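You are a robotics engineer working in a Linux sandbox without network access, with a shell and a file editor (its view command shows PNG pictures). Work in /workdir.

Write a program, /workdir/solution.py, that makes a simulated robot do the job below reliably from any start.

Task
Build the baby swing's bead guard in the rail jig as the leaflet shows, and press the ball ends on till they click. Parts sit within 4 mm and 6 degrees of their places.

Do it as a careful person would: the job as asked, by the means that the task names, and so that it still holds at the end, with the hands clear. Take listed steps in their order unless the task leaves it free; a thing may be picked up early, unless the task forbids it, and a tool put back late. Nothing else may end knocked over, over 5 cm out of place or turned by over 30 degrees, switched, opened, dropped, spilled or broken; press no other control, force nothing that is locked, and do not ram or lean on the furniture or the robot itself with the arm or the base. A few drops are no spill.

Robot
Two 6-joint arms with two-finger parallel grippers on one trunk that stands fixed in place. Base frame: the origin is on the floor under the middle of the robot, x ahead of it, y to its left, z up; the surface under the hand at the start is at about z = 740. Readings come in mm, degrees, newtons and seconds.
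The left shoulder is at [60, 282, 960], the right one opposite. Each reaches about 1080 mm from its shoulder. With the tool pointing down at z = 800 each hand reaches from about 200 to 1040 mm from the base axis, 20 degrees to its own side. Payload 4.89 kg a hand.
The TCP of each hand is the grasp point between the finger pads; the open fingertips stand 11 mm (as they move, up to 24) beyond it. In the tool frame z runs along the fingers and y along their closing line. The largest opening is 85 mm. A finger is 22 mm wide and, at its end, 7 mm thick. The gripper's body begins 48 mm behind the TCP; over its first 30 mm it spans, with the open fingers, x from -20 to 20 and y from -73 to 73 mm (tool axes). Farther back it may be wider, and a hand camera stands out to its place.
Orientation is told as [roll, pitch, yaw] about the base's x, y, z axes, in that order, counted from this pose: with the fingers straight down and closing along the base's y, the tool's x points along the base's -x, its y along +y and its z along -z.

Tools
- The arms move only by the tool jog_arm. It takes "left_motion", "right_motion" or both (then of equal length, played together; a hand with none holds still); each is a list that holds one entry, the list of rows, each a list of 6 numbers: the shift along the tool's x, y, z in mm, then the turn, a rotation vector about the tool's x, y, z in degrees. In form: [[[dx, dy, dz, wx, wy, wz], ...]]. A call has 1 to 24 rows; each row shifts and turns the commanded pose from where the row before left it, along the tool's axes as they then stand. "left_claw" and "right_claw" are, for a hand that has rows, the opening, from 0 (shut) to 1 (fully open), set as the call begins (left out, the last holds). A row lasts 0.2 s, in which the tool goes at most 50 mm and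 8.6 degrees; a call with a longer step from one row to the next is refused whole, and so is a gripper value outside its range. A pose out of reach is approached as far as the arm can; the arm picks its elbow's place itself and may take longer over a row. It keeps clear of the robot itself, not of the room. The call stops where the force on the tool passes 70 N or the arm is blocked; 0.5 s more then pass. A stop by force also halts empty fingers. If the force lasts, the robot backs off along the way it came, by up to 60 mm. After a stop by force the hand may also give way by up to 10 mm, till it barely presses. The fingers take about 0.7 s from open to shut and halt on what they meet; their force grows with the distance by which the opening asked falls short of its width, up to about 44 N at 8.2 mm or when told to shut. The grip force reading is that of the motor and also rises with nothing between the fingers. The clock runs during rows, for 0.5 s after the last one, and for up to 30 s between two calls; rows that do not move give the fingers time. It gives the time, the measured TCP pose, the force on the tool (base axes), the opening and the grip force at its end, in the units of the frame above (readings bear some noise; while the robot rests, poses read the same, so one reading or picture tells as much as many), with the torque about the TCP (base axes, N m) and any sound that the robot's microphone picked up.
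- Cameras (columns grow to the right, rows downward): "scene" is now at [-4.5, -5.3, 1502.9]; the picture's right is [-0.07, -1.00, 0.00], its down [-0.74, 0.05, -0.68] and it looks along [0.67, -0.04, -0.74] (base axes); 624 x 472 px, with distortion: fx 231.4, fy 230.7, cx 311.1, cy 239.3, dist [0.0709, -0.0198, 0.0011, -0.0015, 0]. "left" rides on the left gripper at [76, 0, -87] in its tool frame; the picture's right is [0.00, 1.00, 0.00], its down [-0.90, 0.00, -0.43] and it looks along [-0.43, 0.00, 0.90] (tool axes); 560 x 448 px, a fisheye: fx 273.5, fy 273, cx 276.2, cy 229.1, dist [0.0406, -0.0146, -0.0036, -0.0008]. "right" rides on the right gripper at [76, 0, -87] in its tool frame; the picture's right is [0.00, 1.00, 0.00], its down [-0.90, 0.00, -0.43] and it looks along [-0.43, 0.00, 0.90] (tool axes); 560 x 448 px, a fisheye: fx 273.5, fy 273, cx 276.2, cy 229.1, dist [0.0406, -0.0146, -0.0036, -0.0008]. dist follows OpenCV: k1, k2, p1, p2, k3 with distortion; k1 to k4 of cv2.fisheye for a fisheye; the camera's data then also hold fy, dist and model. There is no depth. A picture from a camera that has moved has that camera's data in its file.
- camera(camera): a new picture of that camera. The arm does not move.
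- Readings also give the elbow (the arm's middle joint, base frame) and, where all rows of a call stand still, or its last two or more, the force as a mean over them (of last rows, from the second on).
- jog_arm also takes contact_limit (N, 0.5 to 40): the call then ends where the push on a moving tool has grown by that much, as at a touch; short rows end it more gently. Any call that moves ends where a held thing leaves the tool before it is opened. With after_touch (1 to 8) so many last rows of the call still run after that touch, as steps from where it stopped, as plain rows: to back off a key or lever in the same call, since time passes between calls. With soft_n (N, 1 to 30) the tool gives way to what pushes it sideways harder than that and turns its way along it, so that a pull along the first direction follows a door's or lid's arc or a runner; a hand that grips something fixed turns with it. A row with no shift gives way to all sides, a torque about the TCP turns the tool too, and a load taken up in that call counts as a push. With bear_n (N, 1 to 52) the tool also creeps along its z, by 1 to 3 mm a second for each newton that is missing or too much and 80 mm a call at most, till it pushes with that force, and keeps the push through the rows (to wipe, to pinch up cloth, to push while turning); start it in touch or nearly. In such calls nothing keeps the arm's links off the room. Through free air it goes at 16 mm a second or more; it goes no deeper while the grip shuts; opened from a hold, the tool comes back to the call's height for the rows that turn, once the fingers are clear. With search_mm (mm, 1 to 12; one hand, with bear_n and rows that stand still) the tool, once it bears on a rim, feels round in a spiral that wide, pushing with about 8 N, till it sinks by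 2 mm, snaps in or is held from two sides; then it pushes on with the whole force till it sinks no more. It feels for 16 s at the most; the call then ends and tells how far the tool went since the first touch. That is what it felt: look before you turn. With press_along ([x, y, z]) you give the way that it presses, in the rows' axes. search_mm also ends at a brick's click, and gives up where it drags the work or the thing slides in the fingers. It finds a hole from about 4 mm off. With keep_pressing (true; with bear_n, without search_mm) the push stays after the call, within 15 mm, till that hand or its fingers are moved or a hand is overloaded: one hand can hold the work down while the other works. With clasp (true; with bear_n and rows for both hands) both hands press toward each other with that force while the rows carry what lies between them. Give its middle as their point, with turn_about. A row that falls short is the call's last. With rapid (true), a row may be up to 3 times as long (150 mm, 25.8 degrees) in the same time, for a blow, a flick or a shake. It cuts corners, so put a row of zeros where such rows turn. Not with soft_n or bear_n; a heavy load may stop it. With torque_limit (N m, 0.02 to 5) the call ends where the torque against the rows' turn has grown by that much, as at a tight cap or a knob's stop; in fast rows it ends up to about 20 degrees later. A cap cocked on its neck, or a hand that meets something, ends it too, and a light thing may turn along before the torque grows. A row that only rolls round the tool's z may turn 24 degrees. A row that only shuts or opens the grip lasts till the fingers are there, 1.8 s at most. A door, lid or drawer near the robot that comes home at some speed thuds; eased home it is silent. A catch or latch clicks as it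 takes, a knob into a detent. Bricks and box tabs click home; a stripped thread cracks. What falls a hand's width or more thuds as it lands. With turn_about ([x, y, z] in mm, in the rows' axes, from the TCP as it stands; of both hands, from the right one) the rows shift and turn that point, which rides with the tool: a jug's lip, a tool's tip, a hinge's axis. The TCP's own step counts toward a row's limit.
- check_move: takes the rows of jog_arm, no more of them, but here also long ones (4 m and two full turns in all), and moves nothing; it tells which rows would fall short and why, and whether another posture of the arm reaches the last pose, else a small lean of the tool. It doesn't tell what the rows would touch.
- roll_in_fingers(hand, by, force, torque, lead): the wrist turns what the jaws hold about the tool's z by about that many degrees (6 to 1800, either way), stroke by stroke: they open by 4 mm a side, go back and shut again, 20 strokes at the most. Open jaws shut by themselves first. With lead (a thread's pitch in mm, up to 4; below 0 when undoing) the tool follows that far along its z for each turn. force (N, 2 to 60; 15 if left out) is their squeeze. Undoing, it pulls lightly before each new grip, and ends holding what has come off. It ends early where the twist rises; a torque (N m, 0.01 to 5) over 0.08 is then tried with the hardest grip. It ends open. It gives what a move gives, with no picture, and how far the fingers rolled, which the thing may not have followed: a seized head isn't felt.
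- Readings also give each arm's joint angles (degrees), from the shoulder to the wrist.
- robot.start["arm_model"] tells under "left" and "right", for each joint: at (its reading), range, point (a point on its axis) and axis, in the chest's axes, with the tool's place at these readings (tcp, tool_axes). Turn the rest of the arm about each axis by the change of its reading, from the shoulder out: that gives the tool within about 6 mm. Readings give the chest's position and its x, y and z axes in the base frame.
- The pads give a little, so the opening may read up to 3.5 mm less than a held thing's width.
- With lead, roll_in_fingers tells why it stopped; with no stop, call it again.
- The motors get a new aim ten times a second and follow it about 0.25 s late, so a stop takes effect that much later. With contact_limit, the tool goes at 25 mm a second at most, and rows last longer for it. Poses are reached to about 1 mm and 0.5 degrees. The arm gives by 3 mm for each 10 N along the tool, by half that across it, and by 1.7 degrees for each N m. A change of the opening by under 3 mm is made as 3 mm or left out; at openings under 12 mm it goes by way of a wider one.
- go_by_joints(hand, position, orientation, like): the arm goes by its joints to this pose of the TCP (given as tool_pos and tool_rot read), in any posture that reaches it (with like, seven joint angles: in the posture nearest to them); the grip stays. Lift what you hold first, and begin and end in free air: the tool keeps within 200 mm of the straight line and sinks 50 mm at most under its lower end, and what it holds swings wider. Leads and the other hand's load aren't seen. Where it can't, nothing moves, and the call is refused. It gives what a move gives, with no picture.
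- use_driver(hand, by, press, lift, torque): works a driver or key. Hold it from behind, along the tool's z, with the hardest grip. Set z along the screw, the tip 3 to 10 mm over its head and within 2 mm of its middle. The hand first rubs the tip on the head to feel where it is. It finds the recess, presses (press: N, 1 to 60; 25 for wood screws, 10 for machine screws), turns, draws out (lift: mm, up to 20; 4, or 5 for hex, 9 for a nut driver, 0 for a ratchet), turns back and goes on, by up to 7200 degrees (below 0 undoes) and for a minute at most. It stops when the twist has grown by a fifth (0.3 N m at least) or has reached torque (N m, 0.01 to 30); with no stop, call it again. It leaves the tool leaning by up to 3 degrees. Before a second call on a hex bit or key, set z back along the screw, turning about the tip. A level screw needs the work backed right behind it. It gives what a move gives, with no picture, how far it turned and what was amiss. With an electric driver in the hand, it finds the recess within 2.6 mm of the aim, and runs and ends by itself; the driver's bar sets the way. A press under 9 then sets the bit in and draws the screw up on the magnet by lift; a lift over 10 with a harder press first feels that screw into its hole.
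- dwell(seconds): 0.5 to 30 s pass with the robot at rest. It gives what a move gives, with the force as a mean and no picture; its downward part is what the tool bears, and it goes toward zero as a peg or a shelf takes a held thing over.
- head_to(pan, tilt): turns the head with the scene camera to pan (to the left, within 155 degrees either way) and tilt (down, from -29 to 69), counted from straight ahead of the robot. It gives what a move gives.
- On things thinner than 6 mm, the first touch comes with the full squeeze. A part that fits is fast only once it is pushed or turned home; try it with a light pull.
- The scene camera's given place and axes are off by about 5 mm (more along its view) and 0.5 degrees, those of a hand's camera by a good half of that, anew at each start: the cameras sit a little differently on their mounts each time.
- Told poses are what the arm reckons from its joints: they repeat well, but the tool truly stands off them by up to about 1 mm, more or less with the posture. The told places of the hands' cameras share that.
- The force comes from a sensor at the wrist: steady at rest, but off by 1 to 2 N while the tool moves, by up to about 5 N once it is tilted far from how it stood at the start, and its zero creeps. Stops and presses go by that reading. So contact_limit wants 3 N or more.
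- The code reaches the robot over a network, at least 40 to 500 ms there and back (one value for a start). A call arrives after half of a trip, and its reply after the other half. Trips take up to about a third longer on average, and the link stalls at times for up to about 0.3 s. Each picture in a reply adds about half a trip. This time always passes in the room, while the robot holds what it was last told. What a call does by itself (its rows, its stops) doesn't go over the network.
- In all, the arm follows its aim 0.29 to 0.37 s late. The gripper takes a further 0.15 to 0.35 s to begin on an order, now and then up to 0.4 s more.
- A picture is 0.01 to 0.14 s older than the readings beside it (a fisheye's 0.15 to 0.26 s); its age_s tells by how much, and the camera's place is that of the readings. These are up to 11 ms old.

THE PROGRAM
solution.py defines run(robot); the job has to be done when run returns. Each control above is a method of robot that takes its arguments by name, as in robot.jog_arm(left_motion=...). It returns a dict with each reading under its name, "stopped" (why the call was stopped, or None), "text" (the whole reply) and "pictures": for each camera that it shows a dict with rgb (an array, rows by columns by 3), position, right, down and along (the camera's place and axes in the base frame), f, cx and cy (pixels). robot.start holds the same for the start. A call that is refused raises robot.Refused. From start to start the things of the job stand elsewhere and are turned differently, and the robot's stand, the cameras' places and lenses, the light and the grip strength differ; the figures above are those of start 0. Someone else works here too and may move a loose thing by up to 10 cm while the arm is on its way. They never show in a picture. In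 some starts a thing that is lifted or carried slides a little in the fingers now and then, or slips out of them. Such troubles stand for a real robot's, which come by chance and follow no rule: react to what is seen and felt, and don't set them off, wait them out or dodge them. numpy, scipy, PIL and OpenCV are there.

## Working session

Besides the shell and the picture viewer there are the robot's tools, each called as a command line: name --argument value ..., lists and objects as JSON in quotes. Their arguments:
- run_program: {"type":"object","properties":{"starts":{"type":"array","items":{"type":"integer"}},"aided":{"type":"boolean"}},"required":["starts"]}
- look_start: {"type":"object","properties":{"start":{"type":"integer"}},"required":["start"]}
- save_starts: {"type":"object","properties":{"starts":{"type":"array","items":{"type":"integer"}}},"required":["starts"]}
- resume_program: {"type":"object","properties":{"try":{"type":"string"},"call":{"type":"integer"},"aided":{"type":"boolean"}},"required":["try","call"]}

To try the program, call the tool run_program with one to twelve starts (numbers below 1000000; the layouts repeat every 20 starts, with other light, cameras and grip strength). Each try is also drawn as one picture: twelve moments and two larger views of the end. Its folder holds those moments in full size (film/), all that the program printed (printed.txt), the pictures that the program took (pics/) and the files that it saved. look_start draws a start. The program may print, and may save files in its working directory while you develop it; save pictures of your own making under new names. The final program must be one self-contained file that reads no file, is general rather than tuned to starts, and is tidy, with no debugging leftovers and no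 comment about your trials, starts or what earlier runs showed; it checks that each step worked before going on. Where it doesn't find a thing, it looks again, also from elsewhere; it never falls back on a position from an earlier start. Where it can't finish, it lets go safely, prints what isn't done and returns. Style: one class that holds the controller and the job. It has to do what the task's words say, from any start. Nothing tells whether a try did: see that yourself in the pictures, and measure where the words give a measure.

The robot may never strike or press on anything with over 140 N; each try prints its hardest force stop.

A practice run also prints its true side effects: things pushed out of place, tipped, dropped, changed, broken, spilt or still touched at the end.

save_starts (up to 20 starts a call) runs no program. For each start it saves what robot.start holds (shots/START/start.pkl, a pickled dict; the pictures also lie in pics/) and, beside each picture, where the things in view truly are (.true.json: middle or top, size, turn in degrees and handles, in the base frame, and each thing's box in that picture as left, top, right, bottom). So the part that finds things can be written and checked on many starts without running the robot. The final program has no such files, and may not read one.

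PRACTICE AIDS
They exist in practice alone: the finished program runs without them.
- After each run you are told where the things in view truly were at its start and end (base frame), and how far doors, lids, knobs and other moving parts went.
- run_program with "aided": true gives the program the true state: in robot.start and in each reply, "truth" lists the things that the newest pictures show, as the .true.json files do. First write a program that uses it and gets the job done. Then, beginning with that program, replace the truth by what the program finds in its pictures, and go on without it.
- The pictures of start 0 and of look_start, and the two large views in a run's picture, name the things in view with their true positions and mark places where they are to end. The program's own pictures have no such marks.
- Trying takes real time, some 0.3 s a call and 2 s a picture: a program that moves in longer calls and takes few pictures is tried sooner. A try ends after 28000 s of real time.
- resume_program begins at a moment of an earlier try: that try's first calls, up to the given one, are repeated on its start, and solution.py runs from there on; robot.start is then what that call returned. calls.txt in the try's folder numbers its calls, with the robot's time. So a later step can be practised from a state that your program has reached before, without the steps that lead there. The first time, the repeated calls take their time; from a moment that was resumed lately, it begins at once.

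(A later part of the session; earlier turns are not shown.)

run_program --starts '[100,101,102,103,104,105,106,107,108,109]'

```text
start 100: the program ran to its end; ended at 30 s after 18 calls; force stops 0; side effects: none; picture: runs/013_start100/film.png
truly, at the start (base frame, mm): dark bottom rail middle [673.0, 24.0, 753.0], turned -93.0 degrees; green disc bead middle [661.0, -177.0, 748.0], turned 57.0 degrees; blue barrel bead middle [637.0, -304.0, 753.0], turned -110.0 degrees; green disc bead middle [476.0, 209.0, 748.0], turned 24.0 degrees; plain barrel bead middle [753.0, 257.0, 753.0], turned 1.0 degrees; yellow disc bead middle [607.0, 173.0, 748.0], turned 5.0 degrees; plain barrel bead middle [593.0, 86.0, 753.0], turned 28.0 degrees; red cube bead middle [854.0, 127.0, 753.0], turned 47.0 degrees; plain barrel bead middle [780.0, 208.0, 753.0], turned 65.0 degrees; red cube bead middle [883.0, 245.0, 753.0], turned 68.0 degrees; blue barrel bead middle [612.0, 15.0, 753.0], turned -100.0 degrees; red cube bead middle [689.0, 200.0, 753.0], turned 93.0 degrees; blue barrel bead middle [552.0, -268.0, 753.0], turned 64.0 degrees; pale top rail middle [861.0, -54.0, 750.0], turned -88.0 degrees; guard spindle middle [700.0, -259.0, 821.0], turned -99.0 degrees; guard spindle middle [745.0, -266.0, 821.0], turned -99.0 degrees
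truly, at the end (base frame, mm): dark bottom rail middle [673.0, 24.0, 753.0], turned -93.0 degrees; green disc bead middle [661.0, -177.0, 748.0], turned 57.0 degrees; blue barrel bead middle [637.0, -304.0, 753.0], turned -110.0 degrees; green disc bead middle [476.0, 209.0, 748.0], turned 24.0 degrees; plain barrel bead middle [753.0, 257.0, 753.0], turned 1.0 degrees; yellow disc bead middle [607.0, 173.0, 748.0], turned 5.0 degrees; plain barrel bead middle [593.0, 86.0, 753.0], turned 28.0 degrees; red cube bead middle [854.0, 127.0, 753.0], turned 47.0 degrees; plain barrel bead middle [780.0, 208.0, 753.0], turned 65.0 degrees; red cube bead middle [883.0, 245.0, 753.0], turned 68.0 degrees; blue barrel bead middle [612.0, 15.0, 753.0], turned -100.0 degrees; red cube bead middle [689.0, 200.0, 753.0], turned 93.0 degrees; blue barrel bead middle [552.0, -268.0, 753.0], turned 64.0 degrees; pale top rail middle [861.0, -54.0, 750.0], turned -88.0 degrees; guard spindle middle [700.0, -259.0, 821.0], turned -99.0 degrees; guard spindle middle [745.0, -266.0, 821.0], turned -99.0 degrees
[ 688.7  276.1 1043.4] [-0.1, 0.0, 0.1] [ 605.3 -237.3 1049.3] [0.0, 0.0, 0.0]

start 101: the program ran to its end; ended at 27 s after 18 calls; force stops 0; side effects: none; picture: runs/013_start101/film.png
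truly, at the start (base frame, mm): dark bottom rail middle [508.0, 94.0, 753.0], turned -94.0 degrees; green disc bead middle [369.0, 150.0, 748.0], turned 94.0 degrees; blue barrel bead middle [717.0, -236.0, 753.0], turned 59.0 degrees; green disc bead middle [544.0, 303.0, 748.0], turned -168.0 degrees; plain barrel bead middle [785.0, 326.0, 753.0], turned -74.0 degrees; yellow disc bead middle [297.0, 257.0, 748.0], turned -160.0 degrees; plain barrel bead middle [425.0, 418.0, 753.0], turned 88.0 degrees; red cube bead middle [644.0, 286.0, 753.0], turned -61.0 degrees; plain barrel bead middle [423.0, 300.0, 753.0], turned -103.0 degrees; red cube bead middle [634.0, 354.0, 753.0], turned 25.0 degrees; blue barrel bead middle [456.0, -143.0, 753.0], turned 172.0 degrees; red cube bead middle [397.0, 236.0, 753.0], turned -90.0 degrees; blue barrel bead middle [481.0, -75.0, 753.0], turned -78.0 degrees; pale top rail middle [676.0, 120.0, 750.0], turned -92.0 degrees; guard spindle middle [552.0, -128.0, 821.0], turned -100.0 degrees; guard spindle middle [597.0, -136.0, 821.0], turned -100.0 degrees
truly, at the end (base frame, mm): dark bottom rail middle [508.0, 94.0, 753.0], turned -94.0 degrees; green disc bead middle [369.0, 150.0, 748.0], turned 94.0 degrees; blue barrel bead middle [717.0, -236.0, 753.0], turned 59.0 degrees; green disc bead middle [544.0, 303.0, 748.0], turned -168.0 degrees; plain barrel bead middle [785.0, 326.0, 753.0], turned -74.0 degrees; yellow disc bead middle [297.0, 257.0, 748.0], turned -160.0 degrees; plain barrel bead middle [425.0, 418.0, 753.0], turned 88.0 degrees; red cube bead middle [644.0, 286.0, 753.0], turned -61.0 degrees; plain barrel bead middle [423.0, 300.0, 753.0], turned -103.0 degrees; red cube bead middle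 [634.0, 354.0, 753.0], turned 25.0 degrees; blue barrel bead middle [456.0, -143.0, 753.0], turned 172.0 degrees; red cube bead middle [397.0, 236.0, 753.0], turned -90.0 degrees; blue barrel bead middle [481.0, -75.0, 753.0], turned -78.0 degrees; pale top rail middle [676.0, 120.0, 750.0], turned -92.0 degrees; guard spindle middle [552.0, -128.0, 821.0], turned -100.0 degrees; guard spindle middle [597.0, -136.0, 821.0], turned -100.0 degrees
[ 610.1  472.5 1051.7] [0.1, 0.0, 0.1] [ 544.5 -131.2 1081.3] [-0.2, -0.2, 0.1]

start 102: the program ran to its end; ended at 29 s after 18 calls; force stops 0; side effects: none; picture: runs/013_start102/film.png
truly, at the start (base frame, mm): dark bottom rail middle [382.0, 204.0, 753.0], turned 15.0 degrees; green disc bead middle [625.0, -265.0, 748.0], turned 82.0 degrees; blue barrel bead middle [412.0, -111.0, 753.0], turned -166.0 degrees; green disc bead middle [711.0, 190.0, 748.0], turned -21.0 degrees; plain barrel bead middle [725.0, 370.0, 753.0], turned 104.0 degrees; yellow disc bead middle [486.0, 28.0, 748.0], turned -27.0 degrees; plain barrel bead middle [505.0, 317.0, 753.0], turned 136.0 degrees; red cube bead middle [350.0, 345.0, 753.0], turned -99.0 degrees; plain barrel bead middle [580.0, 416.0, 753.0], turned 43.0 degrees; red cube bead middle [568.0, 305.0, 753.0], turned 117.0 degrees; blue barrel bead middle [328.0, -171.0, 753.0], turned 115.0 degrees; red cube bead middle [784.0, 418.0, 753.0], turned 29.0 degrees; blue barrel bead middle [468.0, -115.0, 753.0], turned 118.0 degrees; pale top rail middle [696.0, 14.0, 750.0], turned -92.0 degrees; guard spindle middle [637.0, -186.0, 821.0], turned -77.0 degrees; guard spindle middle [681.0, -176.0, 821.0], turned -77.0 degrees
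truly, at the end (base frame, mm): dark bottom rail middle [382.0, 204.0, 753.0], turned 15.0 degrees; green disc bead middle [625.0, -265.0, 748.0], turned 82.0 degrees; blue barrel bead middle [412.0, -111.0, 753.0], turned -166.0 degrees; green disc bead middle [711.0, 190.0, 748.0], turned -21.0 degrees; plain barrel bead middle [725.0, 370.0, 753.0], turned 104.0 degrees; yellow disc bead middle [486.0, 28.0, 748.0], turned -27.0 degrees; plain barrel bead middle [505.0, 317.0, 753.0], turned 136.0 degrees; red cube bead middle [350.0, 345.0, 753.0], turned -99.0 degrees; plain barrel bead middle [580.0, 416.0, 753.0], turned 43.0 degrees; red cube bead middle [568.0, 305.0, 753.0], turned 117.0 degrees; blue barrel bead middle [328.0, -171.0, 753.0], turned 115.0 degrees; red cube bead middle [784.0, 418.0, 753.0], turned 29.0 degrees; blue barrel bead middle [468.0, -115.0, 753.0], turned 118.0 degrees; pale top rail middle [696.0, 14.0, 750.0], turned -92.0 degrees; guard spindle middle [637.0, -186.0, 821.0], turned -77.0 degrees; guard spindle middle [681.0, -176.0, 821.0], turned -77.0 degrees
[ 492.   416.4 1038.7] [-0.1, 0.3, 0.3] [ 602.4  -79.6 1005.2] [0.0, 0.0, 0.0]

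start 103: the program ran to its end; ended at 31 s after 18 calls; force stops 0; side effects: none; picture: runs/013_start103/film.png
truly, at the start (base frame, mm): dark bottom rail middle [510.0, -130.0, 753.0], turned 76.0 degrees; green disc bead middle [392.0, -199.0, 748.0], turned -83.0 degrees; blue barrel bead middle [713.0, -424.0, 753.0], turned 167.0 degrees; green disc bead middle [416.0, -67.0, 748.0], turned 82.0 degrees; plain barrel bead middle [440.0, 61.0, 753.0], turned -13.0 degrees; yellow disc bead middle [603.0, 121.0, 748.0], turned 94.0 degrees; plain barrel bead middle [721.0, 132.0, 753.0], turned 82.0 degrees; red cube bead middle [754.0, 215.0, 753.0], turned 84.0 degrees; plain barrel bead middle [501.0, 170.0, 753.0], turned 21.0 degrees; red cube bead middle [384.0, 97.0, 753.0], turned -162.0 degrees; blue barrel bead middle [458.0, -464.0, 753.0], turned -140.0 degrees; red cube bead middle [499.0, 35.0, 753.0], turned 23.0 degrees; blue barrel bead middle [503.0, -358.0, 753.0], turned -109.0 degrees; pale top rail middle [706.0, -95.0, 750.0], turned -84.0 degrees; guard spindle middle [593.0, -338.0, 821.0], turned -73.0 degrees; guard spindle middle [636.0, -325.0, 821.0], turned -73.0 degrees
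truly, at the end (base frame, mm): dark bottom rail middle [510.0, -130.0, 753.0], turned 76.0 degrees; green disc bead middle [392.0, -199.0, 748.0], turned -83.0 degrees; blue barrel bead middle [713.0, -424.0, 753.0], turned 167.0 degrees; green disc bead middle [416.0, -67.0, 748.0], turned 82.0 degrees; plain barrel bead middle [440.0, 61.0, 753.0], turned -13.0 degrees; yellow disc bead middle [603.0, 121.0, 748.0], turned 94.0 degrees; plain barrel bead middle [721.0, 132.0, 753.0], turned 82.0 degrees; red cube bead middle [754.0, 215.0, 753.0], turned 84.0 degrees; plain barrel bead middle [501.0, 170.0, 753.0], turned 21.0 degrees; red cube bead middle [384.0, 97.0, 753.0], turned -162.0 degrees; blue barrel bead middle [458.0, -464.0, 753.0], turned -140.0 degrees; red cube bead middle [499.0, 35.0, 753.0], turned 23.0 degrees; blue barrel bead middle [503.0, -358.0, 753.0], turned -109.0 degrees; pale top rail middle [706.0, -95.0, 750.0], turned -84.0 degrees; guard spindle middle [593.0, -338.0, 821.0], turned -73.0 degrees; guard spindle middle [636.0, -325.0, 821.0], turned -73.0 degrees
[ 615.7  130.7 1052.2] [0.0, 0.0, 0.0] [ 638.2 -389.   999.5] [0.0, 0.0, 0.0]

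start 104: the program ran to its end; ended at 28 s after 18 calls; force stops 0; side effects: none; picture: runs/013_start104/film.png
truly, at the start (base frame, mm): dark bottom rail middle [503.0, -173.0, 753.0], turned -71.0 degrees; green disc bead middle [843.0, -258.0, 748.0], turned -107.0 degrees; blue barrel bead middle [672.0, -317.0, 753.0], turned -17.0 degrees; green disc bead middle [602.0, 86.0, 748.0], turned 34.0 degrees; plain barrel bead middle [448.0, 358.0, 753.0], turned -168.0 degrees; yellow disc bead middle [565.0, 7.0, 748.0], turned 145.0 degrees; plain barrel bead middle [745.0, 374.0, 753.0], turned -68.0 degrees; red cube bead middle [800.0, 294.0, 753.0], turned 87.0 degrees; plain barrel bead middle [654.0, 320.0, 753.0], turned -102.0 degrees; red cube bead middle [599.0, 294.0, 753.0], turned 10.0 degrees; blue barrel bead middle [969.0, -250.0, 753.0], turned -79.0 degrees; red cube bead middle [569.0, 207.0, 753.0], turned -164.0 degrees; blue barrel bead middle [519.0, -346.0, 753.0], turned -14.0 degrees; pale top rail middle [803.0, -18.0, 750.0], turned 105.0 degrees; guard spindle middle [733.0, -189.0, 821.0], turned -89.0 degrees; guard spindle middle [778.0, -188.0, 821.0], turned -89.0 degrees
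truly, at the end (base frame, mm): dark bottom rail middle [503.0, -173.0, 753.0], turned -71.0 degrees; green disc bead middle [843.0, -258.0, 748.0], turned -107.0 degrees; blue barrel bead middle [672.0, -317.0, 753.0], turned -17.0 degrees; green disc bead middle [602.0, 86.0, 748.0], turned 34.0 degrees; plain barrel bead middle [448.0, 358.0, 753.0], turned -168.0 degrees; yellow disc bead middle [565.0, 7.0, 748.0], turned 145.0 degrees; plain barrel bead middle [745.0, 374.0, 753.0], turned -68.0 degrees; red cube bead middle [800.0, 294.0, 753.0], turned 87.0 degrees; plain barrel bead middle [654.0, 320.0, 753.0], turned -102.0 degrees; red cube bead middle [599.0, 294.0, 753.0], turned 10.0 degrees; blue barrel bead middle [969.0, -250.0, 753.0], turned -79.0 degrees; red cube bead middle [569.0, 207.0, 753.0], turned -164.0 degrees; blue barrel bead middle [519.0, -346.0, 753.0], turned -14.0 degrees; pale top rail middle [803.0, -18.0, 750.0], turned 105.0 degrees; guard spindle middle [733.0, -189.0, 821.0], turned -89.0 degrees; guard spindle middle [778.0, -188.0, 821.0], turned -89.0 degrees
[647.8 270.5 995.3] [0.0, 0.0, 0.0] [ 564.  -192.3 1006.8] [0.0, 0.0, 0.0]

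start 105: the program ran to its end; ended at 34 s after 18 calls; force stops 0; side effects: none; picture: runs/013_start105/film.png
truly, at the start (base frame, mm): dark bottom rail middle [530.0, 79.0, 753.0], turned -89.0 degrees; green disc bead middle [390.0, -104.0, 748.0], turned -99.0 degrees; blue barrel bead middle [669.0, -250.0, 753.0], turned -13.0 degrees; green disc bead middle [444.0, 108.0, 748.0], turned -61.0 degrees; plain barrel bead middle [615.0, 332.0, 753.0], turned 39.0 degrees; yellow disc bead middle [508.0, 286.0, 748.0], turned 85.0 degrees; plain barrel bead middle [724.0, 272.0, 753.0], turned 51.0 degrees; red cube bead middle [634.0, 396.0, 753.0], turned 95.0 degrees; plain barrel bead middle [430.0, 397.0, 753.0], turned -80.0 degrees; red cube bead middle [844.0, 330.0, 753.0], turned -39.0 degrees; blue barrel bead middle [876.0, -227.0, 753.0], turned -11.0 degrees; red cube bead middle [585.0, 90.0, 753.0], turned 177.0 degrees; blue barrel bead middle [557.0, -170.0, 753.0], turned 93.0 degrees; pale top rail middle [746.0, 67.0, 750.0], turned -91.0 degrees; guard spindle middle [647.0, -141.0, 821.0], turned -107.0 degrees; guard spindle middle [690.0, -154.0, 821.0], turned -107.0 degrees
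truly, at the end (base frame, mm): dark bottom rail middle [530.0, 79.0, 753.0], turned -89.0 degrees; green disc bead middle [390.0, -104.0, 748.0], turned -99.0 degrees; blue barrel bead middle [669.0, -250.0, 753.0], turned -13.0 degrees; green disc bead middle [444.0, 108.0, 748.0], turned -61.0 degrees; plain barrel bead middle [615.0, 332.0, 753.0], turned 39.0 degrees; yellow disc bead middle [508.0, 286.0, 748.0], turned 85.0 degrees; plain barrel bead middle [724.0, 272.0, 753.0], turned 51.0 degrees; red cube bead middle [634.0, 396.0, 753.0], turned 95.0 degrees; plain barrel bead middle [430.0, 397.0, 753.0], turned -80.0 degrees; red cube bead middle [844.0, 330.0, 753.0], turned -39.0 degrees; blue barrel bead middle [876.0, -227.0, 753.0], turned -11.0 degrees; red cube bead middle [585.0, 90.0, 753.0], turned 177.0 degrees; blue barrel bead middle [557.0, -170.0, 753.0], turned 93.0 degrees; pale top rail middle [746.0, 67.0, 750.0], turned -91.0 degrees; guard spindle middle [647.0, -141.0, 821.0], turned -107.0 degrees; guard spindle middle [690.0, -154.0, 821.0], turned -107.0 degrees
[ 590.4  311.1 1070.9] [0.0, 0.0, 0.0] [ 543.2 -137.6 1089. ] [0.1, -0.1, 0.1]

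start 106: the program ran to its end; ended at 30 s after 18 calls; force stops 0; side effects: none; picture: runs/013_start106/film.png
truly, at the start (base frame, mm): dark bottom rail middle [669.0, 58.0, 753.0], turned -91.0 degrees; green disc bead middle [665.0, -270.0, 748.0], turned 153.0 degrees; blue barrel bead middle [1014.0, -267.0, 753.0], turned 63.0 degrees; green disc bead middle [819.0, 357.0, 748.0], turned -43.0 degrees; plain barrel bead middle [600.0, 161.0, 753.0], turned 109.0 degrees; yellow disc bead middle [506.0, 346.0, 748.0], turned -23.0 degrees; plain barrel bead middle [903.0, 404.0, 753.0], turned 30.0 degrees; red cube bead middle [965.0, 372.0, 753.0], turned -169.0 degrees; plain barrel bead middle [805.0, 185.0, 753.0], turned 14.0 degrees; red cube bead middle [598.0, 330.0, 753.0], turned -64.0 degrees; blue barrel bead middle [591.0, -120.0, 753.0], turned -148.0 degrees; red cube bead middle [615.0, 231.0, 753.0], turned 51.0 degrees; blue barrel bead middle [617.0, -43.0, 753.0], turned 168.0 degrees; pale top rail middle [865.0, 87.0, 750.0], turned -88.0 degrees; guard spindle middle [733.0, -172.0, 821.0], turned -87.0 degrees; guard spindle middle [778.0, -169.0, 821.0], turned -87.0 degrees
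truly, at the end (base frame, mm): dark bottom rail middle [669.0, 58.0, 753.0], turned -91.0 degrees; green disc bead middle [665.0, -270.0, 748.0], turned 153.0 degrees; blue barrel bead middle [1014.0, -267.0, 753.0], turned 63.0 degrees; green disc bead middle [819.0, 357.0, 748.0], turned -43.0 degrees; plain barrel bead middle [600.0, 161.0, 753.0], turned 109.0 degrees; yellow disc bead middle [506.0, 346.0, 748.0], turned -23.0 degrees; plain barrel bead middle [903.0, 404.0, 753.0], turned 30.0 degrees; red cube bead middle [965.0, 372.0, 753.0], turned -169.0 degrees; plain barrel bead middle [805.0, 185.0, 753.0], turned 14.0 degrees; red cube bead middle [598.0, 330.0, 753.0], turned -64.0 degrees; blue barrel bead middle [591.0, -120.0, 753.0], turned -148.0 degrees; red cube bead middle [615.0, 231.0, 753.0], turned 51.0 degrees; blue barrel bead middle [617.0, -43.0, 753.0], turned 168.0 degrees; pale top rail middle [865.0, 87.0, 750.0], turned -88.0 degrees; guard spindle middle [733.0, -172.0, 821.0], turned -87.0 degrees; guard spindle middle [778.0, -169.0, 821.0], turned -87.0 degrees
[ 567.6  297.2 1029.5] [0.0, 0.0, 0.1] [ 632.3 -235.6  988.7] [0.1, 0.0, 0.0]

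start 107: the program ran to its end; ended at 32 s after 18 calls; force stops 0; side effects: none; picture: runs/013_start107/film.png
truly, at the start (base frame, mm): dark bottom rail middle [513.0, -151.0, 753.0], turned -87.0 degrees; green disc bead middle [695.0, -425.0, 748.0], turned 4.0 degrees; blue barrel bead middle [397.0, -341.0, 753.0], turned -18.0 degrees; green disc bead middle [597.0, 94.0, 748.0], turned 34.0 degrees; plain barrel bead middle [532.0, 101.0, 753.0], turned 176.0 degrees; yellow disc bead middle [422.0, -65.0, 748.0], turned -102.0 degrees; plain barrel bead middle [449.0, 135.0, 753.0], turned 61.0 degrees; red cube bead middle [579.0, 160.0, 753.0], turned 99.0 degrees; plain barrel bead middle [615.0, 241.0, 753.0], turned -8.0 degrees; red cube bead middle [445.0, -185.0, 753.0], turned -170.0 degrees; blue barrel bead middle [371.0, -181.0, 753.0], turned 111.0 degrees; red cube bead middle [664.0, 122.0, 753.0], turned 101.0 degrees; blue barrel bead middle [586.0, -414.0, 753.0], turned 53.0 degrees; pale top rail middle [708.0, -70.0, 750.0], turned -101.0 degrees; guard spindle middle [613.0, -338.0, 821.0], turned -83.0 degrees; guard spindle middle [657.0, -333.0, 821.0], turned -83.0 degrees
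truly, at the end (base frame, mm): dark bottom rail middle [513.0, -151.0, 753.0], turned -87.0 degrees; green disc bead middle [695.0, -425.0, 748.0], turned 4.0 degrees; blue barrel bead middle [397.0, -341.0, 753.0], turned -18.0 degrees; green disc bead middle [597.0, 94.0, 748.0], turned 34.0 degrees; plain barrel bead middle [532.0, 101.0, 753.0], turned 176.0 degrees; yellow disc bead middle [422.0, -65.0, 748.0], turned -102.0 degrees; plain barrel bead middle [449.0, 135.0, 753.0], turned 61.0 degrees; red cube bead middle [579.0, 160.0, 753.0], turned 99.0 degrees; plain barrel bead middle [615.0, 241.0, 753.0], turned -8.0 degrees; red cube bead middle [445.0, -185.0, 753.0], turned -170.0 degrees; blue barrel bead middle [371.0, -181.0, 753.0], turned 111.0 degrees; red cube bead middle [664.0, 122.0, 753.0], turned 101.0 degrees; blue barrel bead middle [586.0, -414.0, 753.0], turned 53.0 degrees; pale top rail middle [708.0, -70.0, 750.0], turned -101.0 degrees; guard spindle middle [613.0, -338.0, 821.0], turned -83.0 degrees; guard spindle middle [657.0, -333.0, 821.0], turned -83.0 degrees
[ 548.2  117.9 1059. ] [0.0, 0.0, 0.0] [ 585.4 -378.2 1000.8] [0.0, 0.0, 0.0]

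start 108: the program ran to its end; ended at 28 s after 18 calls; force stops 0; side effects: none; picture: runs/013_start108/film.png
truly, at the start (base frame, mm): dark bottom rail middle [513.0, -17.0, 753.0], turned -86.0 degrees; green disc bead middle [383.0, -177.0, 748.0], turned 36.0 degrees; blue barrel bead middle [728.0, -215.0, 753.0], turned -35.0 degrees; green disc bead middle [583.0, 296.0, 748.0], turned 94.0 degrees; plain barrel bead middle [472.0, 322.0, 753.0], turned 147.0 degrees; yellow disc bead middle [431.0, 41.0, 748.0], turned 127.0 degrees; plain barrel bead middle [427.0, 170.0, 753.0], turned 30.0 degrees; red cube bead middle [513.0, 155.0, 753.0], turned 98.0 degrees; plain barrel bead middle [634.0, 260.0, 753.0], turned -5.0 degrees; red cube bead middle [453.0, -116.0, 753.0], turned 51.0 degrees; blue barrel bead middle [371.0, -81.0, 753.0], turned -169.0 degrees; red cube bead middle [384.0, 233.0, 753.0], turned 164.0 degrees; blue barrel bead middle [443.0, 105.0, 753.0], turned -86.0 degrees; pale top rail middle [695.0, 7.0, 750.0], turned -107.0 degrees; guard spindle middle [523.0, -212.0, 821.0], turned -84.0 degrees; guard spindle middle [568.0, -208.0, 821.0], turned -84.0 degrees
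truly, at the end (base frame, mm): dark bottom rail middle [513.0, -17.0, 753.0], turned -86.0 degrees; green disc bead middle [383.0, -177.0, 748.0], turned 36.0 degrees; blue barrel bead middle [728.0, -215.0, 753.0], turned -35.0 degrees; green disc bead middle [583.0, 296.0, 748.0], turned 94.0 degrees; plain barrel bead middle [472.0, 322.0, 753.0], turned 147.0 degrees; yellow disc bead middle [431.0, 41.0, 748.0], turned 127.0 degrees; plain barrel bead middle [427.0, 170.0, 753.0], turned 30.0 degrees; red cube bead middle [513.0, 155.0, 753.0], turned 98.0 degrees; plain barrel bead middle [634.0, 260.0, 753.0], turned -5.0 degrees; red cube bead middle [453.0, -116.0, 753.0], turned 51.0 degrees; blue barrel bead middle [371.0, -81.0, 753.0], turned -169.0 degrees; red cube bead middle [384.0, 233.0, 753.0], turned 164.0 degrees; blue barrel bead middle [443.0, 105.0, 753.0], turned -86.0 degrees; pale top rail middle [695.0, 7.0, 750.0], turned -107.0 degrees; guard spindle middle [523.0, -212.0, 821.0], turned -84.0 degrees; guard spindle middle [568.0, -208.0, 821.0], turned -84.0 degrees
[ 557.7  329.4 1076.8] [0.0, 0.0, 0.1] [ 617.3 -148.3 1024.4] [0.0, 0.0, -0.1]

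start 109: the program ran to its end; ended at 26 s after 18 calls; force stops 0; side effects: none; picture: runs/013_start109/film.png
truly, at the start (base frame, mm): dark bottom rail middle [642.0, -86.0, 753.0], turned -70.0 degrees; green disc bead middle [857.0, -351.0, 748.0], turned 166.0 degrees; blue barrel bead middle [990.0, -312.0, 753.0], turned 34.0 degrees; green disc bead middle [515.0, 74.0, 748.0], turned 61.0 degrees; plain barrel bead middle [873.0, 284.0, 753.0], turned -29.0 degrees; yellow disc bead middle [511.0, 154.0, 748.0], turned 109.0 degrees; plain barrel bead middle [589.0, 119.0, 753.0], turned 87.0 degrees; red cube bead middle [582.0, 233.0, 753.0], turned -112.0 degrees; plain barrel bead middle [788.0, 289.0, 753.0], turned 66.0 degrees; red cube bead middle [762.0, 218.0, 753.0], turned -36.0 degrees; blue barrel bead middle [486.0, -143.0, 753.0], turned 34.0 degrees; red cube bead middle [1005.0, 251.0, 753.0], turned -55.0 degrees; blue barrel bead middle [930.0, -285.0, 753.0], turned -83.0 degrees; pale top rail middle [847.0, 32.0, 750.0], turned 103.0 degrees; guard spindle middle [760.0, -242.0, 821.0], turned -98.0 degrees; guard spindle middle [805.0, -248.0, 821.0], turned -98.0 degrees
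truly, at the end (base frame, mm): dark bottom rail middle [642.0, -86.0, 753.0], turned -70.0 degrees; green disc bead middle [857.0, -351.0, 748.0], turned 166.0 degrees; blue barrel bead middle [990.0, -312.0, 753.0], turned 34.0 degrees; green disc bead middle [515.0, 74.0, 748.0], turned 61.0 degrees; plain barrel bead middle [873.0, 284.0, 753.0], turned -29.0 degrees; yellow disc bead middle [511.0, 154.0, 748.0], turned 109.0 degrees; plain barrel bead middle [589.0, 119.0, 753.0], turned 87.0 degrees; red cube bead middle [582.0, 233.0, 753.0], turned -112.0 degrees; plain barrel bead middle [788.0, 289.0, 753.0], turned 66.0 degrees; red cube bead middle [762.0, 218.0, 753.0], turned -36.0 degrees; blue barrel bead middle [486.0, -143.0, 753.0], turned 34.0 degrees; red cube bead middle [1005.0, 251.0, 753.0], turned -55.0 degrees; blue barrel bead middle [930.0, -285.0, 753.0], turned -83.0 degrees; pale top rail middle [847.0, 32.0, 750.0], turned 103.0 degrees; guard spindle middle [760.0, -242.0, 821.0], turned -98.0 degrees; guard spindle middle [805.0, -248.0, 821.0], turned -98.0 degrees
[ 532.2  176.8 1004.3] [0.0, 0.1, 0.0] [ 658.4 -242.1 1054.5] [0.0, 0.0, 0.0]
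```

```bash
cd /workdir; ls runs | tr '\n' ' '; ls runs/013_start100; tail -12 solution.py
```

```text
002_start1 003_start0 004_start0 005_start0 006_start0 007_start0 008_start0 009_start0 010_start0 011_start0 012_start0 013_start100 013_start101 013_start102 013_start103 013_start104 013_start105 013_start106 013_start107 013_start108 013_start109 calls.txt
film
film.png
left0.pkl
left1.pkl
left2.pkl
pics
printed.txt
right0.pkl
right1.pkl
right2.pkl
solution.py
        pickle.dump({'pic':p,'st':s.st,'truth':o.get('truth')},open('%s.pkl'%(name or 'p%02d'%s.n),'wb'))
        return p
def run(robot):
    b=B(robot)
    print(b.pos('left'),b.st['left_tool_rot'],b.pos('right'),b.st['right_tool_rot'])
    for h,sg in (('left',1),('right',-1)):
        b.move(h,[*b.pos(h)[:2],1050],(0,0,0),quiet=True)
        b.move(h,[500,sg*480,1050],quiet=True)
    for h,sg in (('left',1),('right',-1)):
        for i,x in enumerate((380,620,860)):
            b.move(h,[x,sg*220,1050],still=2,quiet=True); b.pic(h,'%s%d'%(h,i))
        b.move(h,[500,sg*480,1050],quiet=True)
```

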